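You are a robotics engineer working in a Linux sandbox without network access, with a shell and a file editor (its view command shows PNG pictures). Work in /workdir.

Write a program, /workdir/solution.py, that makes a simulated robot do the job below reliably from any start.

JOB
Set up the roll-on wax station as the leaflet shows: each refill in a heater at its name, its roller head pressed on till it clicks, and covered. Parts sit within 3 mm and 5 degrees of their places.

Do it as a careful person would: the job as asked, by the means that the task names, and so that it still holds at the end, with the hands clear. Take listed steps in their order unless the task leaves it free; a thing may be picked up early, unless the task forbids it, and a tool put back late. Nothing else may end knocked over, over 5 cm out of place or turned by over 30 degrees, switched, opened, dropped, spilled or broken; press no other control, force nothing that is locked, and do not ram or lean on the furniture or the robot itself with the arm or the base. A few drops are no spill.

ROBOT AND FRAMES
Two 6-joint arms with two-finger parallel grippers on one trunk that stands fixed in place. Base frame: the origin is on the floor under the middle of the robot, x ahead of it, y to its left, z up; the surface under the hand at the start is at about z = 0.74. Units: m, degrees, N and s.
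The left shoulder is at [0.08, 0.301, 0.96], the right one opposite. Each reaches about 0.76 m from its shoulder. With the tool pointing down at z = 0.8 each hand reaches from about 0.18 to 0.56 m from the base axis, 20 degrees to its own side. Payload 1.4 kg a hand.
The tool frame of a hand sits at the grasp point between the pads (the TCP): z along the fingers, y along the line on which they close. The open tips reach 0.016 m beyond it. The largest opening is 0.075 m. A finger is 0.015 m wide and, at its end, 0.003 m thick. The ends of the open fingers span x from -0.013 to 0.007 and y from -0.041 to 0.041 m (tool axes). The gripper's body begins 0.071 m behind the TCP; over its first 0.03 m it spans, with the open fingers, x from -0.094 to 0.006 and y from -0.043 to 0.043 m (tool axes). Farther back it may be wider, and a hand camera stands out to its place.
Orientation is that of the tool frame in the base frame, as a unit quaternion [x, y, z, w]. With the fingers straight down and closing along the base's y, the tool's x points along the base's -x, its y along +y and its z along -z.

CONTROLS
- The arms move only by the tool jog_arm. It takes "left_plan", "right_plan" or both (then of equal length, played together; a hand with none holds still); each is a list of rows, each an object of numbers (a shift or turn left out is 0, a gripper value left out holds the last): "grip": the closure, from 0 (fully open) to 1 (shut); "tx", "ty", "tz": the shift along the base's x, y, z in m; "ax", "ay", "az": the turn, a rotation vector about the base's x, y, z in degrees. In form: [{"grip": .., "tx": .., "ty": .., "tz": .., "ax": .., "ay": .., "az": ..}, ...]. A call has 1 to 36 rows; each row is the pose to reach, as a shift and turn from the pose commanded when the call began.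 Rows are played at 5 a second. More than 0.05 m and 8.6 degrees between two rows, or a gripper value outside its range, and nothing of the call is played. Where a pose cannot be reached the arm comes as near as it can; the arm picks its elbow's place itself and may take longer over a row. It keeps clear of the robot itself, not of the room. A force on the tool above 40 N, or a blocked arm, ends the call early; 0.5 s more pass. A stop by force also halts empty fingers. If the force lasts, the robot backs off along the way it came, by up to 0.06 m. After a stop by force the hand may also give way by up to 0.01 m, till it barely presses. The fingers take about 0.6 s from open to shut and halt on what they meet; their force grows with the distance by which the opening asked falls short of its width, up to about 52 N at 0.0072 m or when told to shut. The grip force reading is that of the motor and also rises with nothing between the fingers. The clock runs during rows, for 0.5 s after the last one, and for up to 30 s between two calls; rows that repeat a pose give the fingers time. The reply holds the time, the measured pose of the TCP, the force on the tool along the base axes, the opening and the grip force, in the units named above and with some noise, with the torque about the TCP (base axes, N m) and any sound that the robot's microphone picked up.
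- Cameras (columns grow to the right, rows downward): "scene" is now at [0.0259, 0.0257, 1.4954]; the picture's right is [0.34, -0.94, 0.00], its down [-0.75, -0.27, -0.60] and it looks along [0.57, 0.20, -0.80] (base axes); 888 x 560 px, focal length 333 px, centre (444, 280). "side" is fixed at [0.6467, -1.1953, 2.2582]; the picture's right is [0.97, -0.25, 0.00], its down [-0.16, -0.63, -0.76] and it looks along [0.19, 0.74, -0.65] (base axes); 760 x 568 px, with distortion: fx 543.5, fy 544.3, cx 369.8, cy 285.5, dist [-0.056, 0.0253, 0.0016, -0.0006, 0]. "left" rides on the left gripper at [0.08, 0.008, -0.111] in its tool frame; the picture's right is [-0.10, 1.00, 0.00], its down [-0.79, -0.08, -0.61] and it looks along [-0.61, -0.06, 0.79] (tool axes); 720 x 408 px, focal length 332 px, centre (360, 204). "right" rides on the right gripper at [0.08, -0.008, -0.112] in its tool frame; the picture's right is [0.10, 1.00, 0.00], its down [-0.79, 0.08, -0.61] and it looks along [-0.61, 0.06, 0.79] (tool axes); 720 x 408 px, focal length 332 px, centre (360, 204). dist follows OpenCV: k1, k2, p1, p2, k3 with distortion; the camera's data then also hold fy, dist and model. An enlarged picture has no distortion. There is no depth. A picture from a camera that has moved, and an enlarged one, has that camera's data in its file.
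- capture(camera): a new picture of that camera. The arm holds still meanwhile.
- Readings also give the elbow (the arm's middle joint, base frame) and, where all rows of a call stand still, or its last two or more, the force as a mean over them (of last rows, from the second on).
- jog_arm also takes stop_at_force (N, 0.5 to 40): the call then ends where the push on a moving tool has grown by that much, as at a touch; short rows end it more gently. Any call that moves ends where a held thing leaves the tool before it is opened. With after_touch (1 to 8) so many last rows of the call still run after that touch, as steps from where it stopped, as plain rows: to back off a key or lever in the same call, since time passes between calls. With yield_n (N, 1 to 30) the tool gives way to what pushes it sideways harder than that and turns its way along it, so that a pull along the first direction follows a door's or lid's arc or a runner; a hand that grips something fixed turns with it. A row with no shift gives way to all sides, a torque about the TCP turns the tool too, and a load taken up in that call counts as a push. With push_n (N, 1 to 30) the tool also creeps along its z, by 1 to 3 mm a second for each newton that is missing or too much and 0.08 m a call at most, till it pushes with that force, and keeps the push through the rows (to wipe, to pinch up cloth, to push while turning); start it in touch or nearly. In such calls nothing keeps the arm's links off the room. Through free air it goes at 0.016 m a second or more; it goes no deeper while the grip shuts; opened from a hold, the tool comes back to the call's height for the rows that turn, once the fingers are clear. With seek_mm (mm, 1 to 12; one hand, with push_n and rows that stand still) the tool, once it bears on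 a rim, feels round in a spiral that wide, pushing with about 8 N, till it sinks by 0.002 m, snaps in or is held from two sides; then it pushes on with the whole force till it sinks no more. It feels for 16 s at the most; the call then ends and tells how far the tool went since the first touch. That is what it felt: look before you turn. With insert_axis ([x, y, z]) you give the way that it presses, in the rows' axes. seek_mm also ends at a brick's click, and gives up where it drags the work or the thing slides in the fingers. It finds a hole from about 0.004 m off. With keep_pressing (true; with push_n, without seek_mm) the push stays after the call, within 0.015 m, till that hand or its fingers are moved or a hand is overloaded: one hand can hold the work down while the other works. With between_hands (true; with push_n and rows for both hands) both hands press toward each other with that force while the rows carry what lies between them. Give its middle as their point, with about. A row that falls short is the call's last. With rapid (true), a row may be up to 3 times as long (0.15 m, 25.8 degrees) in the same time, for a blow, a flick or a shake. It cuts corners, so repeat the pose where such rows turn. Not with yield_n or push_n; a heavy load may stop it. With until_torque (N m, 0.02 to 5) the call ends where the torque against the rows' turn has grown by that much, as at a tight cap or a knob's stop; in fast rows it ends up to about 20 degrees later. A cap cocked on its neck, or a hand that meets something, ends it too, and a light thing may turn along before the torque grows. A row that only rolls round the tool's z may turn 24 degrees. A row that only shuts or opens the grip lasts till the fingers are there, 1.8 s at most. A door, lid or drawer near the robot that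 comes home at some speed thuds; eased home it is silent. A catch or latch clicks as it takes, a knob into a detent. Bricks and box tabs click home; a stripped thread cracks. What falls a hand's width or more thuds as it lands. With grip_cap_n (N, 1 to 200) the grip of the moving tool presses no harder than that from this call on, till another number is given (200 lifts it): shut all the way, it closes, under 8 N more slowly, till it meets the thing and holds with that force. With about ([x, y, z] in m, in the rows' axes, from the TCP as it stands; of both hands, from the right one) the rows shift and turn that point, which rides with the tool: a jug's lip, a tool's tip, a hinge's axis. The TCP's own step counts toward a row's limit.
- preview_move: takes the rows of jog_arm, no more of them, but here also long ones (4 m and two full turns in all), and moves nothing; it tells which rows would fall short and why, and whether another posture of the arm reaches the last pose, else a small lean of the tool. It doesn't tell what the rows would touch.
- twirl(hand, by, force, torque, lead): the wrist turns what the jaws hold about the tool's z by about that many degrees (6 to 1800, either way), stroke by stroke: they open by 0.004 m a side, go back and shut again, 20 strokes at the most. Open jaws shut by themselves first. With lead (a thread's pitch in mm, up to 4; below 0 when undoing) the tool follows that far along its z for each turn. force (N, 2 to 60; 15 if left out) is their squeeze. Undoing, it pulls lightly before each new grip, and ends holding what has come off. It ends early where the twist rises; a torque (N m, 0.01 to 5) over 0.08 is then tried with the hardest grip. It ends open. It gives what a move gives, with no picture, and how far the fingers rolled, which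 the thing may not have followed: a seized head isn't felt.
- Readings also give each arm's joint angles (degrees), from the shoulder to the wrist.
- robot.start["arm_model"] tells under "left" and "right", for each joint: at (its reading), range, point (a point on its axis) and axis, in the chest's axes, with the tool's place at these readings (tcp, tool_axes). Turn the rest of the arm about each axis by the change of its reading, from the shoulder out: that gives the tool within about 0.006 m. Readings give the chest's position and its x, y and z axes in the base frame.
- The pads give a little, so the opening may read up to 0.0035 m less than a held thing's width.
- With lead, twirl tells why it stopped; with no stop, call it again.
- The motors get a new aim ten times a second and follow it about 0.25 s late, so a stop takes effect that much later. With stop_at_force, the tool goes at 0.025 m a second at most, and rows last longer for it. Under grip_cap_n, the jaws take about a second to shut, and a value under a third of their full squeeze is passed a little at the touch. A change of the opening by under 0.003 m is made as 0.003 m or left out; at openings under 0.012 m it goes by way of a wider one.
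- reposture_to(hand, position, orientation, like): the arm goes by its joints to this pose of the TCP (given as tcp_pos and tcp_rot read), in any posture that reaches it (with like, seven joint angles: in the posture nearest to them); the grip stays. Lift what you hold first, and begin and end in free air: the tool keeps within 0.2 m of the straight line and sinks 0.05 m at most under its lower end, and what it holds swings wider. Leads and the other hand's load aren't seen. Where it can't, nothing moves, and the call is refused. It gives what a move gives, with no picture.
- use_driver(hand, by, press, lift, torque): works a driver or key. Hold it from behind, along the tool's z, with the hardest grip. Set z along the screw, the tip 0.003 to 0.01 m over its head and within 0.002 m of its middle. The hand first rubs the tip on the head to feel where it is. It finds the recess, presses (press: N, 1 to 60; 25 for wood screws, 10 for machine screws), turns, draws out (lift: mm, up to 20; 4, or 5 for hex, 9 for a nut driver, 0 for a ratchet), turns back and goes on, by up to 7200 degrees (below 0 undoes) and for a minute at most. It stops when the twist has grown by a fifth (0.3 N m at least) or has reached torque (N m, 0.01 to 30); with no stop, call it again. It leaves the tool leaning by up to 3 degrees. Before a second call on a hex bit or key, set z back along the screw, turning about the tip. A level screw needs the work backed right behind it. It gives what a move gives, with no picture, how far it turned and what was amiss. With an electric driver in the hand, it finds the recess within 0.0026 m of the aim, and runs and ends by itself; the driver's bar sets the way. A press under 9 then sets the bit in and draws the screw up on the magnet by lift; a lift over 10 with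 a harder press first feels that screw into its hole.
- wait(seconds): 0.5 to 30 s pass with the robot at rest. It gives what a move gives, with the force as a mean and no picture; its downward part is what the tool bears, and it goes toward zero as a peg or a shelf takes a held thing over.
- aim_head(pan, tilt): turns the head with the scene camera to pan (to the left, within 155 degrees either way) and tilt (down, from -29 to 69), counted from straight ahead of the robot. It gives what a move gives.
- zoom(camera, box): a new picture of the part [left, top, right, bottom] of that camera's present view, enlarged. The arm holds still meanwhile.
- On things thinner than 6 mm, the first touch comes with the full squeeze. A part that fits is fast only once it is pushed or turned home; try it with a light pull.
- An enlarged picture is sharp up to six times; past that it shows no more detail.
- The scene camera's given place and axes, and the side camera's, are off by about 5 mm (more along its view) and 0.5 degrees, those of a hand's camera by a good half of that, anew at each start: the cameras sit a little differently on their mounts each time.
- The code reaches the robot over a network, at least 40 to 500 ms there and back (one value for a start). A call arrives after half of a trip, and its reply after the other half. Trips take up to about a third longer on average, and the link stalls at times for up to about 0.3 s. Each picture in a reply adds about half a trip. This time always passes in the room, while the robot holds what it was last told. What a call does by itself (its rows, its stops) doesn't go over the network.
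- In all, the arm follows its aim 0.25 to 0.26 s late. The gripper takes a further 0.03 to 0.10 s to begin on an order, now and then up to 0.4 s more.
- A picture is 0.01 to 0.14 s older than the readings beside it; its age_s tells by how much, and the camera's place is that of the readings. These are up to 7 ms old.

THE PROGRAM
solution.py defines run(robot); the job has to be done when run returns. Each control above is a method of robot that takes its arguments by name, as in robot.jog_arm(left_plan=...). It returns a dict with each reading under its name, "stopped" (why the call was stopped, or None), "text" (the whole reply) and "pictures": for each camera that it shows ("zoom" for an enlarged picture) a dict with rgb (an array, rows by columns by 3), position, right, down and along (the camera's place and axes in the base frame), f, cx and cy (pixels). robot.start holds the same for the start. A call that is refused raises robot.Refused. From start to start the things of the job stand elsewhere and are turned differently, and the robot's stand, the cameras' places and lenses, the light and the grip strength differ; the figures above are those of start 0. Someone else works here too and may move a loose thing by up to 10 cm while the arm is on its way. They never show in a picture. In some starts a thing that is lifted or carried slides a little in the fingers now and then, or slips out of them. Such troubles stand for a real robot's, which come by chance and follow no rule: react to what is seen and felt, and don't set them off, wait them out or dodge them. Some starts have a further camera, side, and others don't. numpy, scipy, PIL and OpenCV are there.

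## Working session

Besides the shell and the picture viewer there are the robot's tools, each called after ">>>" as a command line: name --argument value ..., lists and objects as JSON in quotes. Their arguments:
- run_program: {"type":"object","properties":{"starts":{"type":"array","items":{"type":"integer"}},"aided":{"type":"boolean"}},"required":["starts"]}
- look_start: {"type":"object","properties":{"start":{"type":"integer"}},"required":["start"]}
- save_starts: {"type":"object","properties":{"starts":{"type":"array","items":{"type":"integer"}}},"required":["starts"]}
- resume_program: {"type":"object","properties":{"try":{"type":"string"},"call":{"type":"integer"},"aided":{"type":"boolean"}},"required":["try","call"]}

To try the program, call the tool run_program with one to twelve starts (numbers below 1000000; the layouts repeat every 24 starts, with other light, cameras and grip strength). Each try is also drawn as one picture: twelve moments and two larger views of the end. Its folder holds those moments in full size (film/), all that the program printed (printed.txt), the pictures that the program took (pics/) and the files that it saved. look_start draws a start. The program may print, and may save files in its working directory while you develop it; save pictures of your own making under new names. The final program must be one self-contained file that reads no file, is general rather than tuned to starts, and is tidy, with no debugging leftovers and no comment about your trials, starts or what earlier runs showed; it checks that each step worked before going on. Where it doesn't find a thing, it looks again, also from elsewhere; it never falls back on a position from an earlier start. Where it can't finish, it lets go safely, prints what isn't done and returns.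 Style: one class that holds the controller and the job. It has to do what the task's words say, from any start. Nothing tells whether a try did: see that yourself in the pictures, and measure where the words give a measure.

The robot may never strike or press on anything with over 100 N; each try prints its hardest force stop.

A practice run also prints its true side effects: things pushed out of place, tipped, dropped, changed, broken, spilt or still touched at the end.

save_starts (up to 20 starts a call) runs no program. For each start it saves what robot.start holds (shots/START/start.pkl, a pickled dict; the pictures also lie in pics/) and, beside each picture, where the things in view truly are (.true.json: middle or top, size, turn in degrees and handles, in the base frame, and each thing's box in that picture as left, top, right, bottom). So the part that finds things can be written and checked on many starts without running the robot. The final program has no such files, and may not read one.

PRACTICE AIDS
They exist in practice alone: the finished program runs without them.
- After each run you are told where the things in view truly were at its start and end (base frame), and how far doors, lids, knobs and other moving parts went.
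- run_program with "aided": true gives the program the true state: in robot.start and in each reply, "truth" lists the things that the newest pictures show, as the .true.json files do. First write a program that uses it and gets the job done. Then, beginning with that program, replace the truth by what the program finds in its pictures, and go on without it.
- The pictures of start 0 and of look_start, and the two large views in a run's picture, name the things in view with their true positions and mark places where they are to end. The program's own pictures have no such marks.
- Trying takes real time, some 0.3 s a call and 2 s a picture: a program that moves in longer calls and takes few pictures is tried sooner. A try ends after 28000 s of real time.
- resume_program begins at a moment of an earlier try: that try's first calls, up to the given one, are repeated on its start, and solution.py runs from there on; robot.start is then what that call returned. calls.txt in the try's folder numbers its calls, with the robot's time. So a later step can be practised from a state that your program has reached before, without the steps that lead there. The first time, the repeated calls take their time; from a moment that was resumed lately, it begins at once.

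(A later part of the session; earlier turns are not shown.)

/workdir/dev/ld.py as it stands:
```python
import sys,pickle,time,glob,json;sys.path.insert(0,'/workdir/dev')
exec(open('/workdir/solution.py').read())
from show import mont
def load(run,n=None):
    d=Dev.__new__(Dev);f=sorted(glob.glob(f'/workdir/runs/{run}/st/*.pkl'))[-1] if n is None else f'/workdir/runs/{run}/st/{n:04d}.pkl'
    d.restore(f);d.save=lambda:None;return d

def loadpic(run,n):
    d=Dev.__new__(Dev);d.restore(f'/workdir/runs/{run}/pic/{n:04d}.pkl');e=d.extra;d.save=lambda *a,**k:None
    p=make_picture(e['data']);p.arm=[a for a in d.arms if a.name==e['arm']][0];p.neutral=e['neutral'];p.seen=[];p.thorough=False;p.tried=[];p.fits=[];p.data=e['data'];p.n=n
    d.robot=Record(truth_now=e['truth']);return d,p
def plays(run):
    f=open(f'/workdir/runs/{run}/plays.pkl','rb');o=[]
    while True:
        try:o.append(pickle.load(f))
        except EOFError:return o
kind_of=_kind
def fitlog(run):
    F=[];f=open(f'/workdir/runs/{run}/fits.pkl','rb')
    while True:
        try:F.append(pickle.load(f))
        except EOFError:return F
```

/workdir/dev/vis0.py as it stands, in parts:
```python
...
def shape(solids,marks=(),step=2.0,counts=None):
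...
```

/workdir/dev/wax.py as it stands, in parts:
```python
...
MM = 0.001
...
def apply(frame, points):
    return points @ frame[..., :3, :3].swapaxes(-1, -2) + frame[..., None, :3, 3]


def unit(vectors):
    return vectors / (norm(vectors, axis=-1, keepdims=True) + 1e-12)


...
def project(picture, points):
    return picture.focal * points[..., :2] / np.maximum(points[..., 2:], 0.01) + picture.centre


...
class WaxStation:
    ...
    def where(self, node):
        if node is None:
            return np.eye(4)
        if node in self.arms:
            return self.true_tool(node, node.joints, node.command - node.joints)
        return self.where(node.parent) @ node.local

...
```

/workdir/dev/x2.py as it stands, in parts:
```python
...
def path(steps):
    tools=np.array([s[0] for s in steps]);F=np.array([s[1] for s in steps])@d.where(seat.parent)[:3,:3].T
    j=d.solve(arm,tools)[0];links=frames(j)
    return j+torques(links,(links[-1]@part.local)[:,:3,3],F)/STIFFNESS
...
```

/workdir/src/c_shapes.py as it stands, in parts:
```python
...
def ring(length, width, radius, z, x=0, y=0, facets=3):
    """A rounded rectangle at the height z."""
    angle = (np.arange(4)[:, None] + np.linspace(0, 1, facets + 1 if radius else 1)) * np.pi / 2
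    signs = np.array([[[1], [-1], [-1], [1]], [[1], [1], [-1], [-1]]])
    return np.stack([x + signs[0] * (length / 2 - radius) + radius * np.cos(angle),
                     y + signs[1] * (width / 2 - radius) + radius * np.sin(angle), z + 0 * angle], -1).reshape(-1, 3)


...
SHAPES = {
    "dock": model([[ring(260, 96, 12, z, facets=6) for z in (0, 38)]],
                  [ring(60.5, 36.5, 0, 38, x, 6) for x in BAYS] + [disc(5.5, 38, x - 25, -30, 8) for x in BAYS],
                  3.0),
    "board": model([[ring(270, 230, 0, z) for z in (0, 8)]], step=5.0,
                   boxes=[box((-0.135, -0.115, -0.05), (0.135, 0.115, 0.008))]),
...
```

View /tmp/m.png

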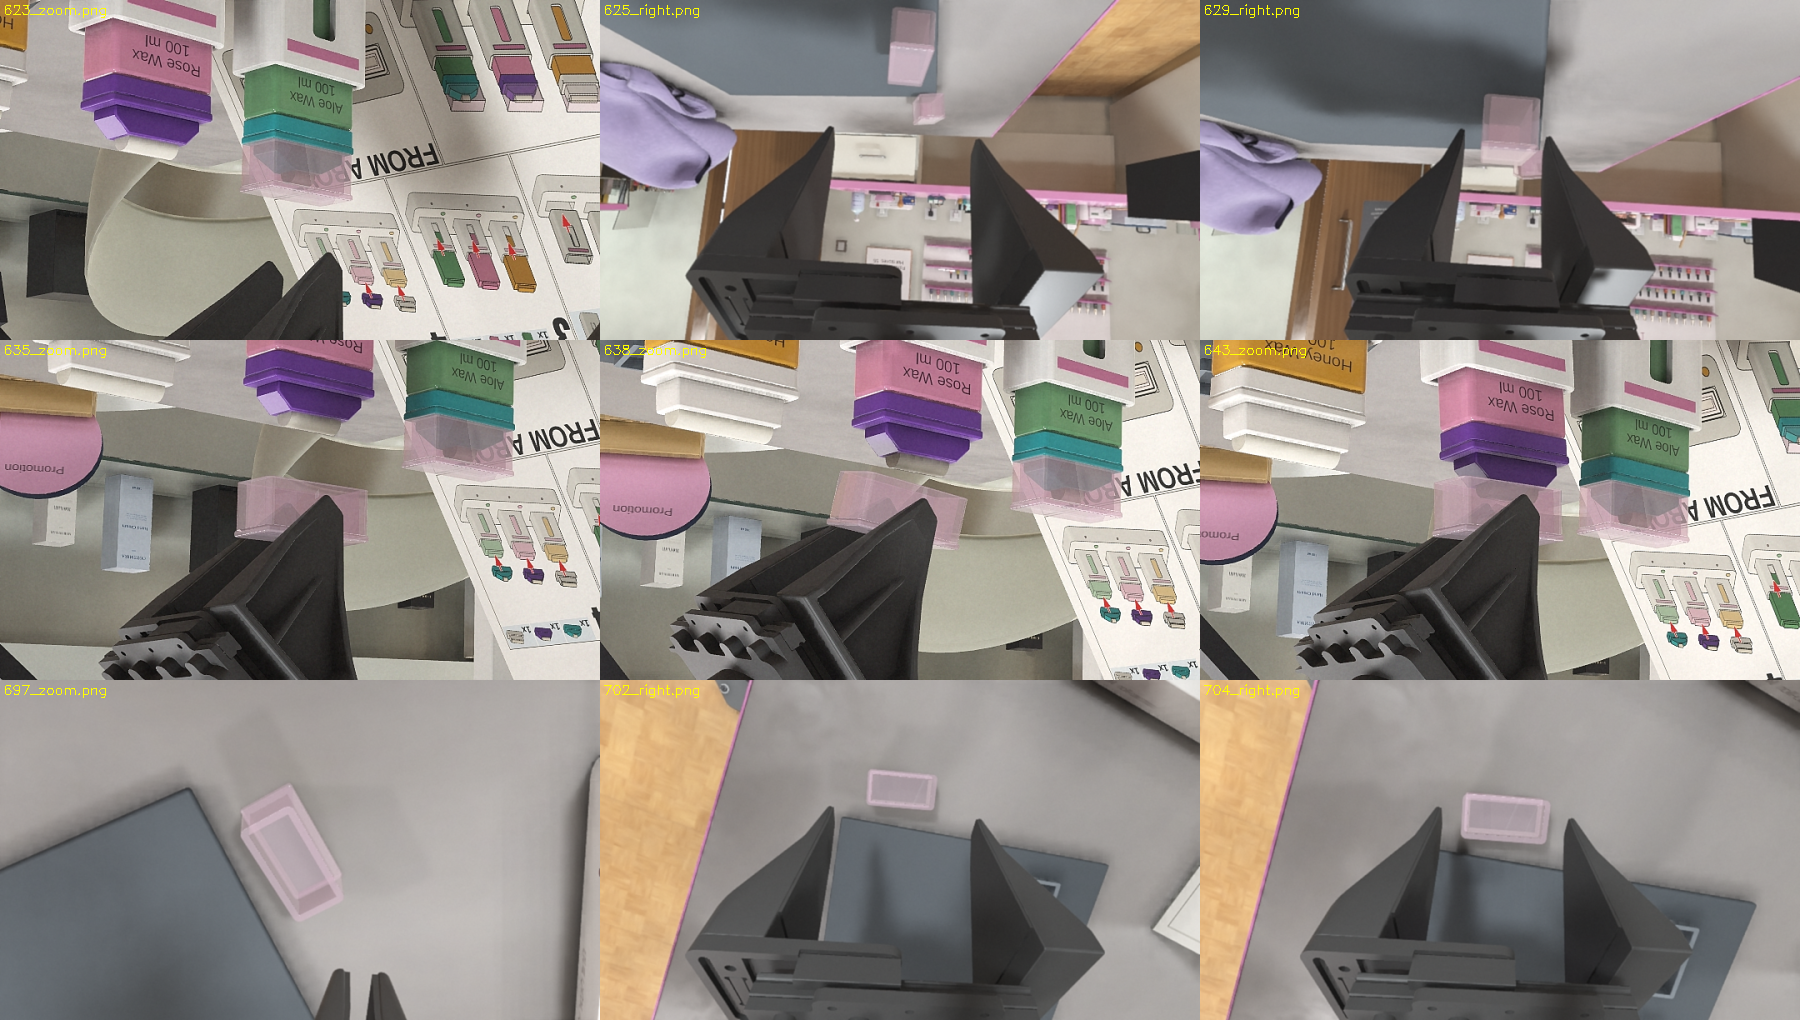

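```bash
cd /workdir && cat src/d_picture.py
```

```text
# Matching the models to pictures. A view is a thing's pose in the camera's frame.

def camera_pose(data):
    left, _, right = np.linalg.svd(np.transpose([data["right"], data["down"], data["along"]]))
    return pose(left @ right, data["position"])


def lens_of(data):
    return Record(focal=data["f"], centre=np.array([data["cx"], data["cy"]]) - 0.5,
                  size=np.array(data["rgb"].shape[1::-1]))


def make_picture(data):
    """A picture with its brightness, redness and yellowness on a logarithmic scale."""
    mix = np.array([[0.3, 1.0, 0.4], [0.5, -1.0, 0.4], [0.2, 0.0, -0.8]], "f4")
    return Record(tone=cv2.GaussianBlur(np.log(data["rgb"].astype("f4") + 25) @ mix, (0, 0), 0.7), **vars(lens_of(data)))


def project(picture, points):
    return picture.focal * points[..., :2] / np.maximum(points[..., 2:], 0.01) + picture.centre


def within(picture, pixels, border=4):
    return ((pixels > border) & (pixels < picture.size - border)).all(-1)


def hidden(planes, eye, points, slack):
    """Which lines of sight pass through the convex hull."""
    near, far = planes[:, :3] @ eye + planes[:, 3] + slack, points @ planes[:, :3].T + planes[:, 3] + slack
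    crossing = near / (near - far + 1e-12)
    enters, leaves = np.where(near > 0, crossing, 0).max(1), np.where(far > 0, crossing, 1).min(1)
    return ~((near > 0) & (far > 0)).any(1) & (enters < leaves)


def own_edges(shape, view):
    """The edge points that would show with nothing else in the way."""
    eye = -view[:3, 3] @ view[:3, :3]
    turned = (unit(eye - shape.points)[:, None] * shape.normals).sum(2)
    index = np.flatnonzero((turned.prod(1) < 0) | (shape.sharp & (turned.min(1) > 0.1)))
    if len(shape.hulls) > 1:
        for planes in shape.hulls:
            index = index[~hidden(planes, eye, shape.points[index], 0.2 * MM)]
    return index


def unblocked(points, blockers):
    """Which points, given in the camera's frame, lie behind none of the (hulls, view) blockers."""
    free = np.ones(len(points), bool)
    for hulls, view in blockers:
        back = inv(view)
        for planes in hulls:
            free &= ~hidden(planes, back[:3, 3], apply(back, points), -0.8 * MM)
    return free


def past_balls(points, centres, radii):
    """Which points, given in the camera's frame, lie behind none of the balls."""
    nearest = np.clip(points @ centres.T / (points ** 2).sum(1)[:, None], 0, 1)[..., None] * points[:, None]
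    return (norm(nearest - centres, axis=2) >= radii).all(1)


def trace(picture, shape, view, index):
    """Edge points in the camera's frame, their pixels and the directions across the edges."""
    points, tangents = apply(view, shape.points[index]), shape.tangents[index] @ view[:3, :3].T
    along = unit(tangents[:, :2] - points[:, :2] / points[:, 2:] * tangents[:, 2:])
    return points, project(picture, points), along[:, ::-1] * [1, -1]


def profiles(picture, pixels, across, reach):
    """Places and strengths of the picture's edges on short lines across the model's edges."""
    steps = np.arange(-reach - 2, reach + 3)
    tone = 0
    for aside in (-1.5, 0, 1.5):
        line = ((pixels + aside * across[:, ::-1] * [1, -1])[:, None] + steps[:, None] * across[:, None]).astype("f4")
        tone = tone + cv2.remap(picture.tone, line, None, cv2.INTER_LINEAR, borderMode=cv2.BORDER_REPLICATE) / 3
    slope = norm(tone[:, 2:] - tone[:, :-2], axis=2)
    before, here, after = slope[:, :-2], slope[:, 1:-1], slope[:, 2:]
    peak = (here > before) & (here >= after) & (here > 0.02)
    places = steps[2:-2] + peak * 0.5 * (before - after) / np.minimum(before - 2 * here + after, -1e-9)
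    return places, peak * here ** 2 / (here ** 2 + 0.06 ** 2) * (0.5 + 0.5 * here / (here + 0.25))


def backing(places, strengths, spot, width):
    """The edges' votes for a spot on each line, and how well they back it."""
    votes = strengths * np.exp(-0.5 * ((places - spot) / width) ** 2)
    return votes, votes.sum(1) / (votes.sum(1) + 0.15)


def match(picture, shape, view, leeway, expected, doubt, in_sight):
    """Fits a shape to the edges, from within leeway of view, with a prior (expected, doubt) on its pose."""
    prior, draws = inv(doubt), np.random.default_rng(0).normal(0, 1.3, (6, 1500))
    grain = max(1, 0.3 * MM * picture.focal / apply(view, shape.middle[None])[0, 2])
    for stage, width in enumerate(grain * np.array([2.5, 2.5, 1.5, 1.0, 0.9])):
        if stage < 3:
            every = own_edges(shape, view)
            points = apply(view, shape.points[every])
            index = every[within(picture, project(picture, points)) & in_sight(points)]
            if len(index) < 20:
                return None
        points, pixels, across = trace(picture, shape, view, index)
        pull = np.c_[across, -(across * points[:, :2]).sum(1) / points[:, 2]] * picture.focal / points[:, 2:]
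        pull = pull @ view[:3, :3]
        slopes = np.c_[pull, np.cross(shape.points[index], pull)]
        if stage == 0:
            trials = np.linalg.cholesky(leeway) @ draws
            moves = slopes @ trials
            if moves.std() > 1.5:
                reach = int(min(3 * moves.std() + 3, 40 * grain))
                merit = cv2.GaussianBlur(profiles(picture, pixels, across, reach)[1], (0, 1), 1 + moves.std() / 8)
                found = np.take_along_axis(merit, np.clip(np.rint(moves).astype(int) + reach, 0, 2 * reach), 1)
                view = view @ twist(trials[:, np.argmax(found.mean(0) * (1 - 0.004 * (draws ** 2).sum(0)))])
            continue
        places, strengths = profiles(picture, pixels, across, int(2.5 * width) + 2)
        worth = min(1, shape.step * picture.focal / points[:, 2].mean() / 5) / width ** 2
        astray, step = untwist(inv(expected) @ view), np.zeros(6)
        for _ in range(3):
            votes, support = backing(places, strengths, (slopes @ step)[:, None], width)
            weighted = slopes.T * support * worth
            information = weighted @ slopes + prior
            step = np.linalg.solve(information, weighted @ ((votes * places).sum(1) / (votes.sum(1) + 1e-9))
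                                   - prior @ astray)
        view = view @ twist(step)
    astray, around = untwist(inv(expected) @ view), profiles(picture, pixels[::2], across[::2], int(8 * width))
    fit = Record(view=view, doubt=inv(information), support=support.mean() / shape.clarity, merit=(support - 0.45).sum(),
                 shown=len(index) / len(every), surprise=np.sqrt(astray @ prior @ astray), astray=astray,
                 contrast=support.mean() - np.mean([backing(*around, side * 5 * width, width)[1] for side in (1, -1)]))
    fit.pixels, fit.each = pixels, support  #D
    return fit


def silhouette(picture, shape, view):
    """The mask of the pixels that a thing covers."""
    mask = np.zeros(picture.size[::-1], "u1")
    corners = apply(view, shape.corners)
    if corners[:, 2].min() > 0.01:
        outline = cv2.convexHull(np.rint(np.clip(project(picture, corners), -5000, 5000) * 8).astype("i4"))
        cv2.fillConvexPoly(mask, outline, 1, shift=3)
    return mask


def colour_map(picture, colour):
    """How well each pixel fits a colour. White things are grey and brighter than what lies around them."""
    tone = cv2.GaussianBlur(picture.tone, (0, 0), 1) - picture.neutral
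    light, hue = tone[..., 0], tone[..., 1:]
    if colour is None:
        span = int(picture.focal * 0.2)
        around = cv2.morphologyEx(light, cv2.MORPH_OPEN, np.ones((span, span), "u1"))
        return np.clip(np.maximum(light - 0.1, light - around - 0.12) / 0.15, 0, 1) * (norm(hue, axis=2) < 0.055)
    colour = np.array(colour, "f4")
    nearest = np.clip(hue @ colour / (colour @ colour), 0.8, 1.2)[..., None] * colour
    return np.exp(-0.5 * (norm(hue - nearest, axis=2) / (0.012 + 0.16 * norm(colour))) ** 2) * (light > -1.2)


def edge_maps(tone):
    """For eight directions, how clearly an edge runs across each near every pixel."""
    along_x, along_y = cv2.Sobel(tone, -1, 1, 0) / 4, cv2.Sobel(tone, -1, 0, 1) / 4
    xx, yy, xy = (cv2.GaussianBlur(product.sum(2), (0, 0), 0.6)
                  for product in (along_x ** 2, along_y ** 2, along_x * along_y))
    maps = [np.maximum((xx - yy) * np.cos(angle) + 2 * xy * np.sin(angle), 0) / (xx + yy + 0.12 ** 2)
            for angle in np.arange(8) * np.pi / 4]
    return np.array([cv2.GaussianBlur(layer.astype("f4") ** 2, (0, 0), 0.9) for layer in maps])


def distinct(found, shape):
    """The best eight of these (score, pose) pairs that differ from each other."""
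    best = []
    for _, place in sorted(found, key=lambda entry: -entry[0]):
        if len(best) < 8 and all(norm(apply(place, shape.corners) - apply(other, shape.corners), axis=1).max()
                                 > 0.35 * norm(shape.half[:2]) for other in best):
            best.append(place)
    return best


def scan(picture, camera, shape, colour, bounds):
    """The best places within the bounds for a large thing, by its upper edges and its colour."""
    coarse = Record(focal=picture.focal / 4, centre=(picture.centre - 1.5) / 4, size=picture.size // 4)
    tone, colour, clear = (cv2.resize(layer.astype("f4"), tuple(coarse.size), interpolation=cv2.INTER_AREA)
                           for layer in (picture.tone, colour, picture.open))
    maps = np.concatenate([edge_maps(tone * 1.5) - 0.1, [colour - 0.6]]) * (clear > 0.99)
    maps[:, [0, -1]] = maps[:, :, [0, -1]] = 0
    upper = np.flatnonzero(shape.sharp & (shape.normals[..., 2].max(1) > 0.4))
    upper = upper[np.linspace(0, len(upper) - 1, 48).astype(int)]
    points = np.vstack([shape.points[upper], shape.middle + 0.7 * (shape.points[upper[::4]] - shape.middle)])
    back, grid = inv(camera), np.reshape(np.mgrid[slice(*bounds.x, 0.01), slice(*bounds.y, 0.01), TABLE:1], (3, -1)).T
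    grid = grid[within(coarse, project(coarse, apply(back, grid)), -15)]
    found = []
    for lying in turn(2, radians(np.arange(*bounds.yaw, 3))) if len(grid) else ():
        seen = (apply(back, grid)[:, None] + points @ (back @ lying)[:3, :3].T).astype("f4")
        tangents = (shape.tangents[upper] @ (back @ lying)[:3, :3].T).astype("f4")
        along = tangents[:, :2] * seen[:, :48, 2:] - seen[:, :48, :2] * tangents[:, 2:]
        layer = np.rint(np.arctan2(-along[..., 0], along[..., 1]) * 8 / np.pi).astype(int) % 8
        u, v = np.moveaxis(np.rint(project(coarse, seen)).clip(0, coarse.size - 1).astype(int), -1, 0)
        score = maps[layer, v[:, :48], u[:, :48]].mean(1) + 0.25 * maps[8, v[:, 48:], u[:, 48:]].mean(1)
        found.append((score.max(), pose(place=grid[score.argmax()]) @ lying))
    return distinct(found, shape)


def sweep(picture, camera, shape, colour, seed, floor, ways):
    """The best places for a part that lies on the floor under the seed pixel, turned in one of these ways."""
    ray = unit(np.r_[seed - picture.centre, picture.focal])
    axes = Rotation.align_vectors([ray], [UP])[0].as_matrix()
    eye, heights = camera @ pose(axes), -apply(ways, shape.corners - shape.middle)[..., 2].min(1)
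    if eye[2, 2] > -0.2:
        return []
    depths = (floor + heights - eye[2, 3]) / eye[2, 2]
    focal, reach, half = 27 * depths.min() / norm(shape.half), 18, 64
    close = Record(focal=focal, centre=np.full(2, half - 0.5), size=np.full(2, 2 * half))
    lenses = [np.c_[np.eye(3, 2) * f, np.r_[c, 1]] for f, c in ((picture.focal, picture.centre),
                                                                (3 * focal, np.full(2, 3 * half - 0.5)))]
    layers = cv2.warpPerspective(np.dstack([picture.tone, colour]), lenses[1] @ axes.T @ inv(lenses[0]),
                                 (6 * half, 6 * half), borderMode=cv2.BORDER_REPLICATE)
    layers = cv2.resize(layers, (2 * half, 2 * half), interpolation=cv2.INTER_AREA)
    maps = np.concatenate([edge_maps(layers[..., :3]), layers[None, ..., 3]])
    windows = np.lib.stride_tricks.sliding_window_view(maps, (2 * reach + 1,) * 2, (1, 2))
    found = []
    for lying, depth in zip(ways, depths):
        view = shift(0, 0, depth) @ pose(eye[:3, :3].T) @ lying @ pose(place=-shape.middle)
        index = own_edges(shape, view)
        _, pixels, across = trace(close, shape, view, index[::len(index) // 70 + 1])
        layer = np.rint(np.arctan2(across[:, 1], across[:, 0]) * 8 / np.pi).astype(int) % 8
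        rim = project(close, apply(view, shape.skin))
        inner = np.vstack([pixels[::2], rim[::len(rim) // 20 + 1]])
        (u, v), (inner_u, inner_v) = (np.clip(np.rint(spots).astype(int) - reach, 0, 2 * (half - reach) - 1).T
                                      for spots in (pixels, half + 0.72 * (inner - half)))
        score = windows[layer, v, u].mean(0) * (0.1 + windows[8, inner_v, inner_u].mean(0))
        down, right = np.unravel_index(score.argmax(), score.shape)
        sight = eye[:3, :3] @ [right - reach, down - reach, focal]
        middle = eye[:3, 3] + sight * depth * eye[2, 2] / sight[2]
        found.append((score.max(), pose(place=middle) @ lying @ pose(place=-shape.middle)))
    return distinct(found, shape)


def gaps_to(boxes, centres, radii=0):
    """For each row of balls, the least gap to each of the boxes."""
    gaps = np.ones((len(centres), len(boxes)))
    low, high = centres.min((0, 1)), centres.max((0, 1))
    for column, (frame, half) in enumerate(boxes):
        if norm(frame[:3, 3] - np.clip(frame[:3, 3], low, high)) < norm(half) + 0.1:
            beyond = abs((centres - frame[:3, 3]) @ frame[:3, :3]) - half
            outside = np.sqrt((np.maximum(beyond, 0) ** 2).sum(-1))
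            gaps[:, column] = (outside + np.minimum(beyond.max(-1), 0) - radii).min(-1)
    return gaps


class Setback(Exception):
    """A step went otherwise than planned, and has to be looked at anew."""
```

```bash
cd /workdir && cat > dev/mouth0.py <<'E'
exec(open('/workdir/dev/ld.py').read())
out=[]
for r in sorted(glob.glob('/workdir/runs/0[23]*_start*/pic')):
    run=r.split('/')[3]
    try: F=fitlog(run)
    except Exception: continue
    k0=0
    for e in F:
        cs=[f for f in e['fits'] if f[0]=='cover' and f[3]>.78 and f[4]>.85 and e['load']!='cover']
        T=[t for t in e['truth'] if 'cover' in t['name'] and t['centre'][2]<.8]
        if not cs or not T or not os.path.exists(f'{r}/{e["n"]:04d}.pkl'): continue
        odd=any(t['tilt']>30 for t in T)
        if not odd and k0>14: continue
        try: d,p=loadpic(run,e['n'])
        except Exception as x: print(run,x);break
        cam=d.where(p.arm.camera);S=SHAPES['cover']
        for f in cs:
            c=apply(cam@f[1],S.middle[None])[0];t=min(T,key=lambda t:norm(c-t['centre']))
            if norm(c-t['centre'])>.03: continue
            size=p.focal*.049/f[1][2,3]
            if size<60: continue
            px=project(p,apply(f[1],S.corners));lo=np.maximum(px.min(0)-size*.25,0).astype(int);hi=(px.max(0)+size*.25).astype(int)
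            k0+=t['tilt']<30
            out.append(dict(run=run,n=e['n'],tilt=t['tilt'],view=f[1],cam=cam,size=size,zoom=p.focal>400,focal=p.focal,centre=p.centre-lo,tone=p.tone[lo[1]:hi[1],lo[0]:hi[0]]-p.neutral,rgb=p.data['rgb'][lo[1]:hi[1],lo[0]:hi[0]].copy()))
pickle.dump(out,open('/workdir/dev/mouth.pkl','wb'))
import collections;print(collections.Counter((int(round(o['tilt']/45)*45),bool(o['zoom'])) for o in out), {(o['run'],int(o['tilt'])) for o in out if o['tilt']>30})
E
OMP_NUM_THREADS=1 python3 dev/mouth0.py
```

```text
Counter({(0, False): 236, (0, True): 223, (180, False): 21, (180, True): 8, (135, False): 6, (90, False): 3, (135, True): 3, (90, True): 1}) {('034_start49', 153), ('030_start50', 167), ('033_start55', 90), ('030_start50', 180), ('030_start50', 166), ('034_start49', 180), ('034_start49', 151)}
```

```bash
cd /workdir && cat > dev/mouth1.py <<'E'
exec(open('/workdir/dev/ld.py').read())
O=pickle.load(open('/workdir/dev/mouth.pkl','rb'));S=SHAPES['cover']
rng=np.random.default_rng(0)
sel=[o for o in O if o['tilt']>30 and o['zoom']]+[o for o in O if 60<o['tilt']<120 and not o['zoom']]+list(rng.choice([o for o in O if o['tilt']<30 and o['zoom']],17,replace=False))
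tiles=[]
for o in sel:
    im=o['rgb'];s=220/max(im.shape[:2]);im=cv2.resize(im,None,fx=s,fy=s,interpolation=cv2.INTER_CUBIC);t=np.zeros((222,222,3),'u1');t[:im.shape[0],:im.shape[1]]=im
    cv2.putText(t,'t%d %s %d'%(o['tilt'],o['run'][1:3]+':'+o['run'][9:],o['n']),(2,12),0,.45,(255,255,0));tiles.append(t)
cv2.imwrite('/tmp/m.png',np.vstack([np.hstack(tiles[i:i+8]) for i in range(0,32,8)])[...,::-1])
E
OMP_NUM_THREADS=1 python3 dev/mouth1.py
```

```text
(no output)
```

View /tmp/m.png

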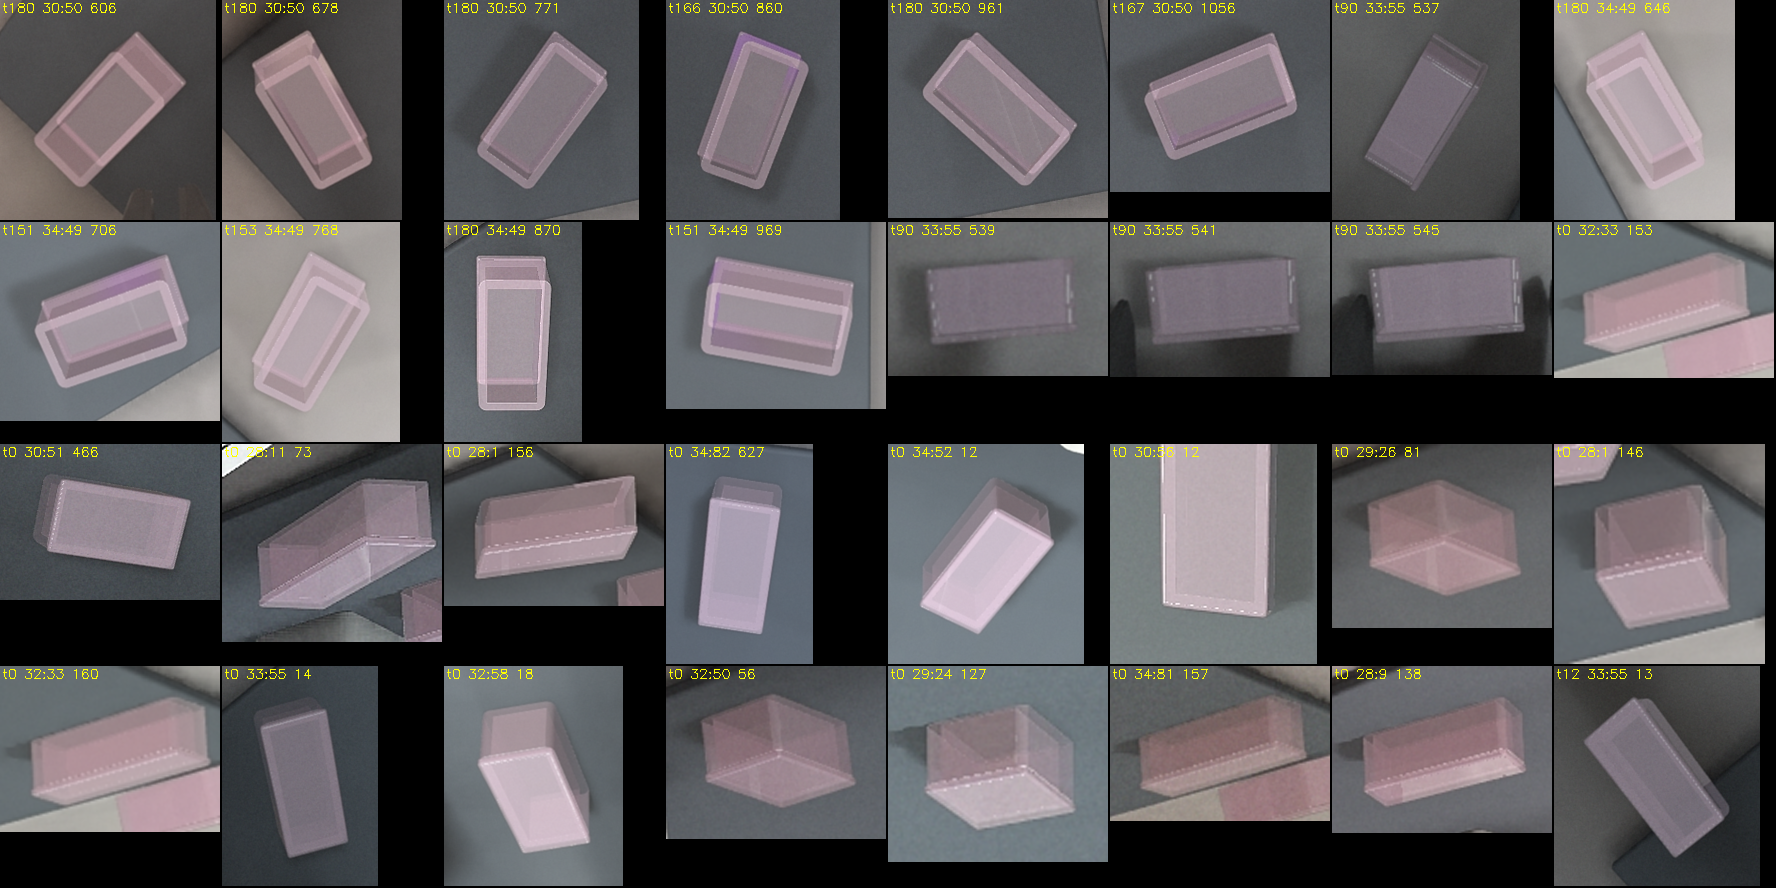

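```bash
cd /workdir && cat > dev/mouth1.py <<'E'
exec(open('/workdir/dev/ld.py').read())
O=pickle.load(open('/workdir/dev/mouth.pkl','rb'));S=SHAPES['cover']
def outline(grow):
    c=ring(41.5+2*grow,17.3+2*grow,0,0)*MM
    return (c[:,None]+np.linspace(.15,.85,6)[:,None]*(np.roll(c,-1,0)-c)[:,None])
rows=[]
for o in O:
    p=Record(focal=o['focal'],centre=o['centre'],tone=o['tone'].astype('f4'));res=[]
    for L in [np.eye(4)]+S.lookalikes:
        v=o['view']@L;face=v[:3,2]@unit(v[:3,3]);up=(o['cam']@v)[2,2]
        a,b=(cv2.remap(p.tone,project(p,apply(v,outline(g).reshape(-1,3))).reshape(4,6,2).astype('f4'),None,cv2.INTER_LINEAR,borderMode=cv2.BORDER_REPLICATE) for g in (1.7,-1.7))
        D=np.median(a-b,1)
        res.append((up,face,np.sort(D[:,0]),np.sort(D[:,1])))
    res.sort(key=lambda r:r[0]);rows.append((o,res))
np.set_printoptions(precision=0)
for o,res in rows:
    if o['tilt']>30 and (o['zoom'] or o['tilt']<100): print(o['run'],o['n'],int(o['tilt']),int(o['size']),' | '.join('up%.1f f%.2f L%s R%s'%(r[0],r[1],r[2]*100,r[3]*1000) for r in res if r[1]>.2))
for zoom in (1,0):
  for name,sel in (('top',lambda r:r[0]<-.7),('side',lambda r:abs(r[0])<.7)):
    for lo,hi in((.3,.6),(.6,1)):
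        V=np.array([np.r_[r[2][0]*100,r[2][1]*100,r[2].mean()*100,r[3].mean()*1000] for o,res in rows if o['tilt']<30 and o['zoom']==zoom for r in res if sel(r) and lo<r[1]<=hi])
        if len(V): print('upright zoom',zoom,name,lo,len(V),'50%',np.percentile(V,50,0),'95%',np.percentile(V,95,0),'max',V.max(0))
V=np.array([np.r_[r[2][0]*100,r[2][1]*100,r[2].mean()*100,r[3].mean()*1000] for o,res in rows if o['tilt']>130 and not o['zoom'] for r in res[:1]]);print(V.T)
E
OMP_NUM_THREADS=1 python3 dev/mouth1.py; grep -v "      pic" runs/033_start55/log.txt | awk -F'[][ ]' '/^\[/{n=$2} n>=515 && n<=560' | cut -c1-170 | grep -v "hover\|ready\|blind"
```

```text
030_start50 606 180 134 up-1.0 f0.88 L[16. 17. 20. 21.] R[-4. 45. 46. 48.]
030_start50 678 180 134 up-1.0 f0.91 L[11. 13. 18. 19.] R[-39. -10.  37.  44.]
030_start50 771 180 133 up-1.0 f0.98 L[ 8. 11. 12. 14.] R[-19.  -4.  50.  56.]
030_start50 860 166 133 up-1.0 f0.97 L[ 6.  6. 14. 15.] R[-26. -22.  44.  52.]
030_start50 961 180 133 up-1.0 f0.98 L[ 6. 15. 15. 21.] R[-25.  35.  47.  47.]
030_start50 1056 167 134 up-1.0 f0.98 L[ 8.  9. 11. 22.] R[-40. -18.  50.  57.]
033_start55 537 90 139 up-1.0 f0.87 L[-8. -1.  0.  0.] R[-30. -19.  -2.   1.]
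033_start55 539 90 78 up-1.0 f1.00 L[-8. -0.  0.  5.] R[-29. -25. -17.  -1.]
033_start55 541 90 101 up-1.0 f0.99 L[-14. -11.  -2.   0.] R[-23. -14. -13.   2.]
033_start55 545 90 113 up-1.0 f0.99 L[-12. -12.  -3.  -0.] R[-31. -16.  -7.  -1.]
034_start49 646 180 130 up-1.0 f0.90 L[ 3.  8. 10. 16.] R[-19.  -3.  29.  33.]
034_start49 706 151 133 up-1.0 f0.92 L[11. 13. 22. 29.] R[-26.  -5.  36.  40.] | up0.0 f0.29 L[-12.  -3.   3.  19.] R[-50. -44. -34. -11.]
034_start49 768 153 130 up-1.0 f0.92 L[ 8. 11. 13. 14.] R[-15.  -5.  29.  29.]
034_start49 870 180 134 up-1.0 f0.91 L[ 9. 13. 19. 22.] R[-20.  22.  38.  40.]
034_start49 969 151 134 up-1.0 f0.92 L[13. 18. 18. 21.] R[-30.  -2.   7.  39.] | up0.0 f0.34 L[-0.  7.  8. 11.] R[-16. -10.  -4.  17.]
upright zoom 1 top 0.3 122 50% [-6. -3. -1. -9.] 95% [-2.  1.  1. -2.] max [-0.  2.  2.  1.]
upright zoom 1 top 0.6 90 50% [ 1.  3.  4. 10.] 95% [ 5.  6.  6. 19.] max [ 8.  8.  9. 21.]
upright zoom 1 side 0.3 47 50% [ -7.  -2.   1. -12.] 95% [ 1.  7. 14.  1.] max [13. 13. 16.  5.]
upright zoom 1 side 0.6 89 50% [ -4.  -1.   1. -25.] 95% [ -1.   1.   6. -11.] max [0. 4. 9. 7.]
upright zoom 0 top 0.3 102 50% [-7. -0. -1. -5.] 95% [-2.  2.  1.  1.] max [ 0.  2.  3. 12.]
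upright zoom 0 top 0.6 105 50% [-3.  2.  2.  5.] 95% [ 5.  5.  6. 12.] max [ 5.  6.  7. 15.]
upright zoom 0 side 0.3 63 50% [ -6.  -2.   4. -16.] 95% [-1.  2.  8. -8.] max [ 1.  4. 10.  5.]
upright zoom 0 side 0.6 56 50% [ -3.  -0.   4. -22.] 95% [  4.   7.  12. -11.] max [ 7. 17. 16. -9.]
[[  9.   5.   1.  13.   8.  23.  14.   7.   6.   8.  11.  12.   7.   9.   6.  -4.  -5.  -5.  11.   7.   3.   4.   2.  -0.   6.  -0.  -4.]
 [ 12.  11.   2.  18.  25.  28.  15.  16.  14.  16.  12.  13.   8.  14.  14.  12.  -3.  -3.  12.   9.   4.   8.   2.   9.   8.   4.   2.]
 [ 15.  15.   3.  22.  23.  28.  17.  15.  14.  15.  13.  14.  13.  13.  14.  10.   6.   6.  13.  16.   8.   8.   8.   8.   9.   5.   4.]
 [ 19.  -9.  -7. -21. -37. -38.  22.  14.  11. -16. -19. -18.  20.   9.  11.  24.  15.  13. -10. -25. -27. -15. -22. -36. -19. -16. -16.]]
[515 1141s]    push 0 [-0.3  0.8  0.4] [ 0.1 -0.5 -1.2  0.3  0.2  0. ] 5.9 T[0.453, -0.023, 0.893] y-170 t0
[516 1143s] plan cover [43. 33. 75.] up 1.0 left stage [51. 16. 75.] cost 5.1 w49 tilt pick 59 put -35
[519 1168s] reconsider cover None
[526 1179s] grasp [-3.1 -1.9 -1. ] [ 0.2 -0.1  0. ] 48.8
[537 1202s] adopt? cover [51. 17. 75.] 0.89 1.00 c0.49 up0.0 m39
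[537 1202s] plan cover [51. 16. 75.] up 0.0 left FINAL cost 3.1 w49 tilt pick -25 put 65
[539 1209s] reconsider cover 0.84/1.00 m27 > 0.86/1.00 m36 c0.54 dz0.07
[548 1222s] grasp [0.3 5.  1.1] [-1.2 -0.4 -0.3] 48.8
```

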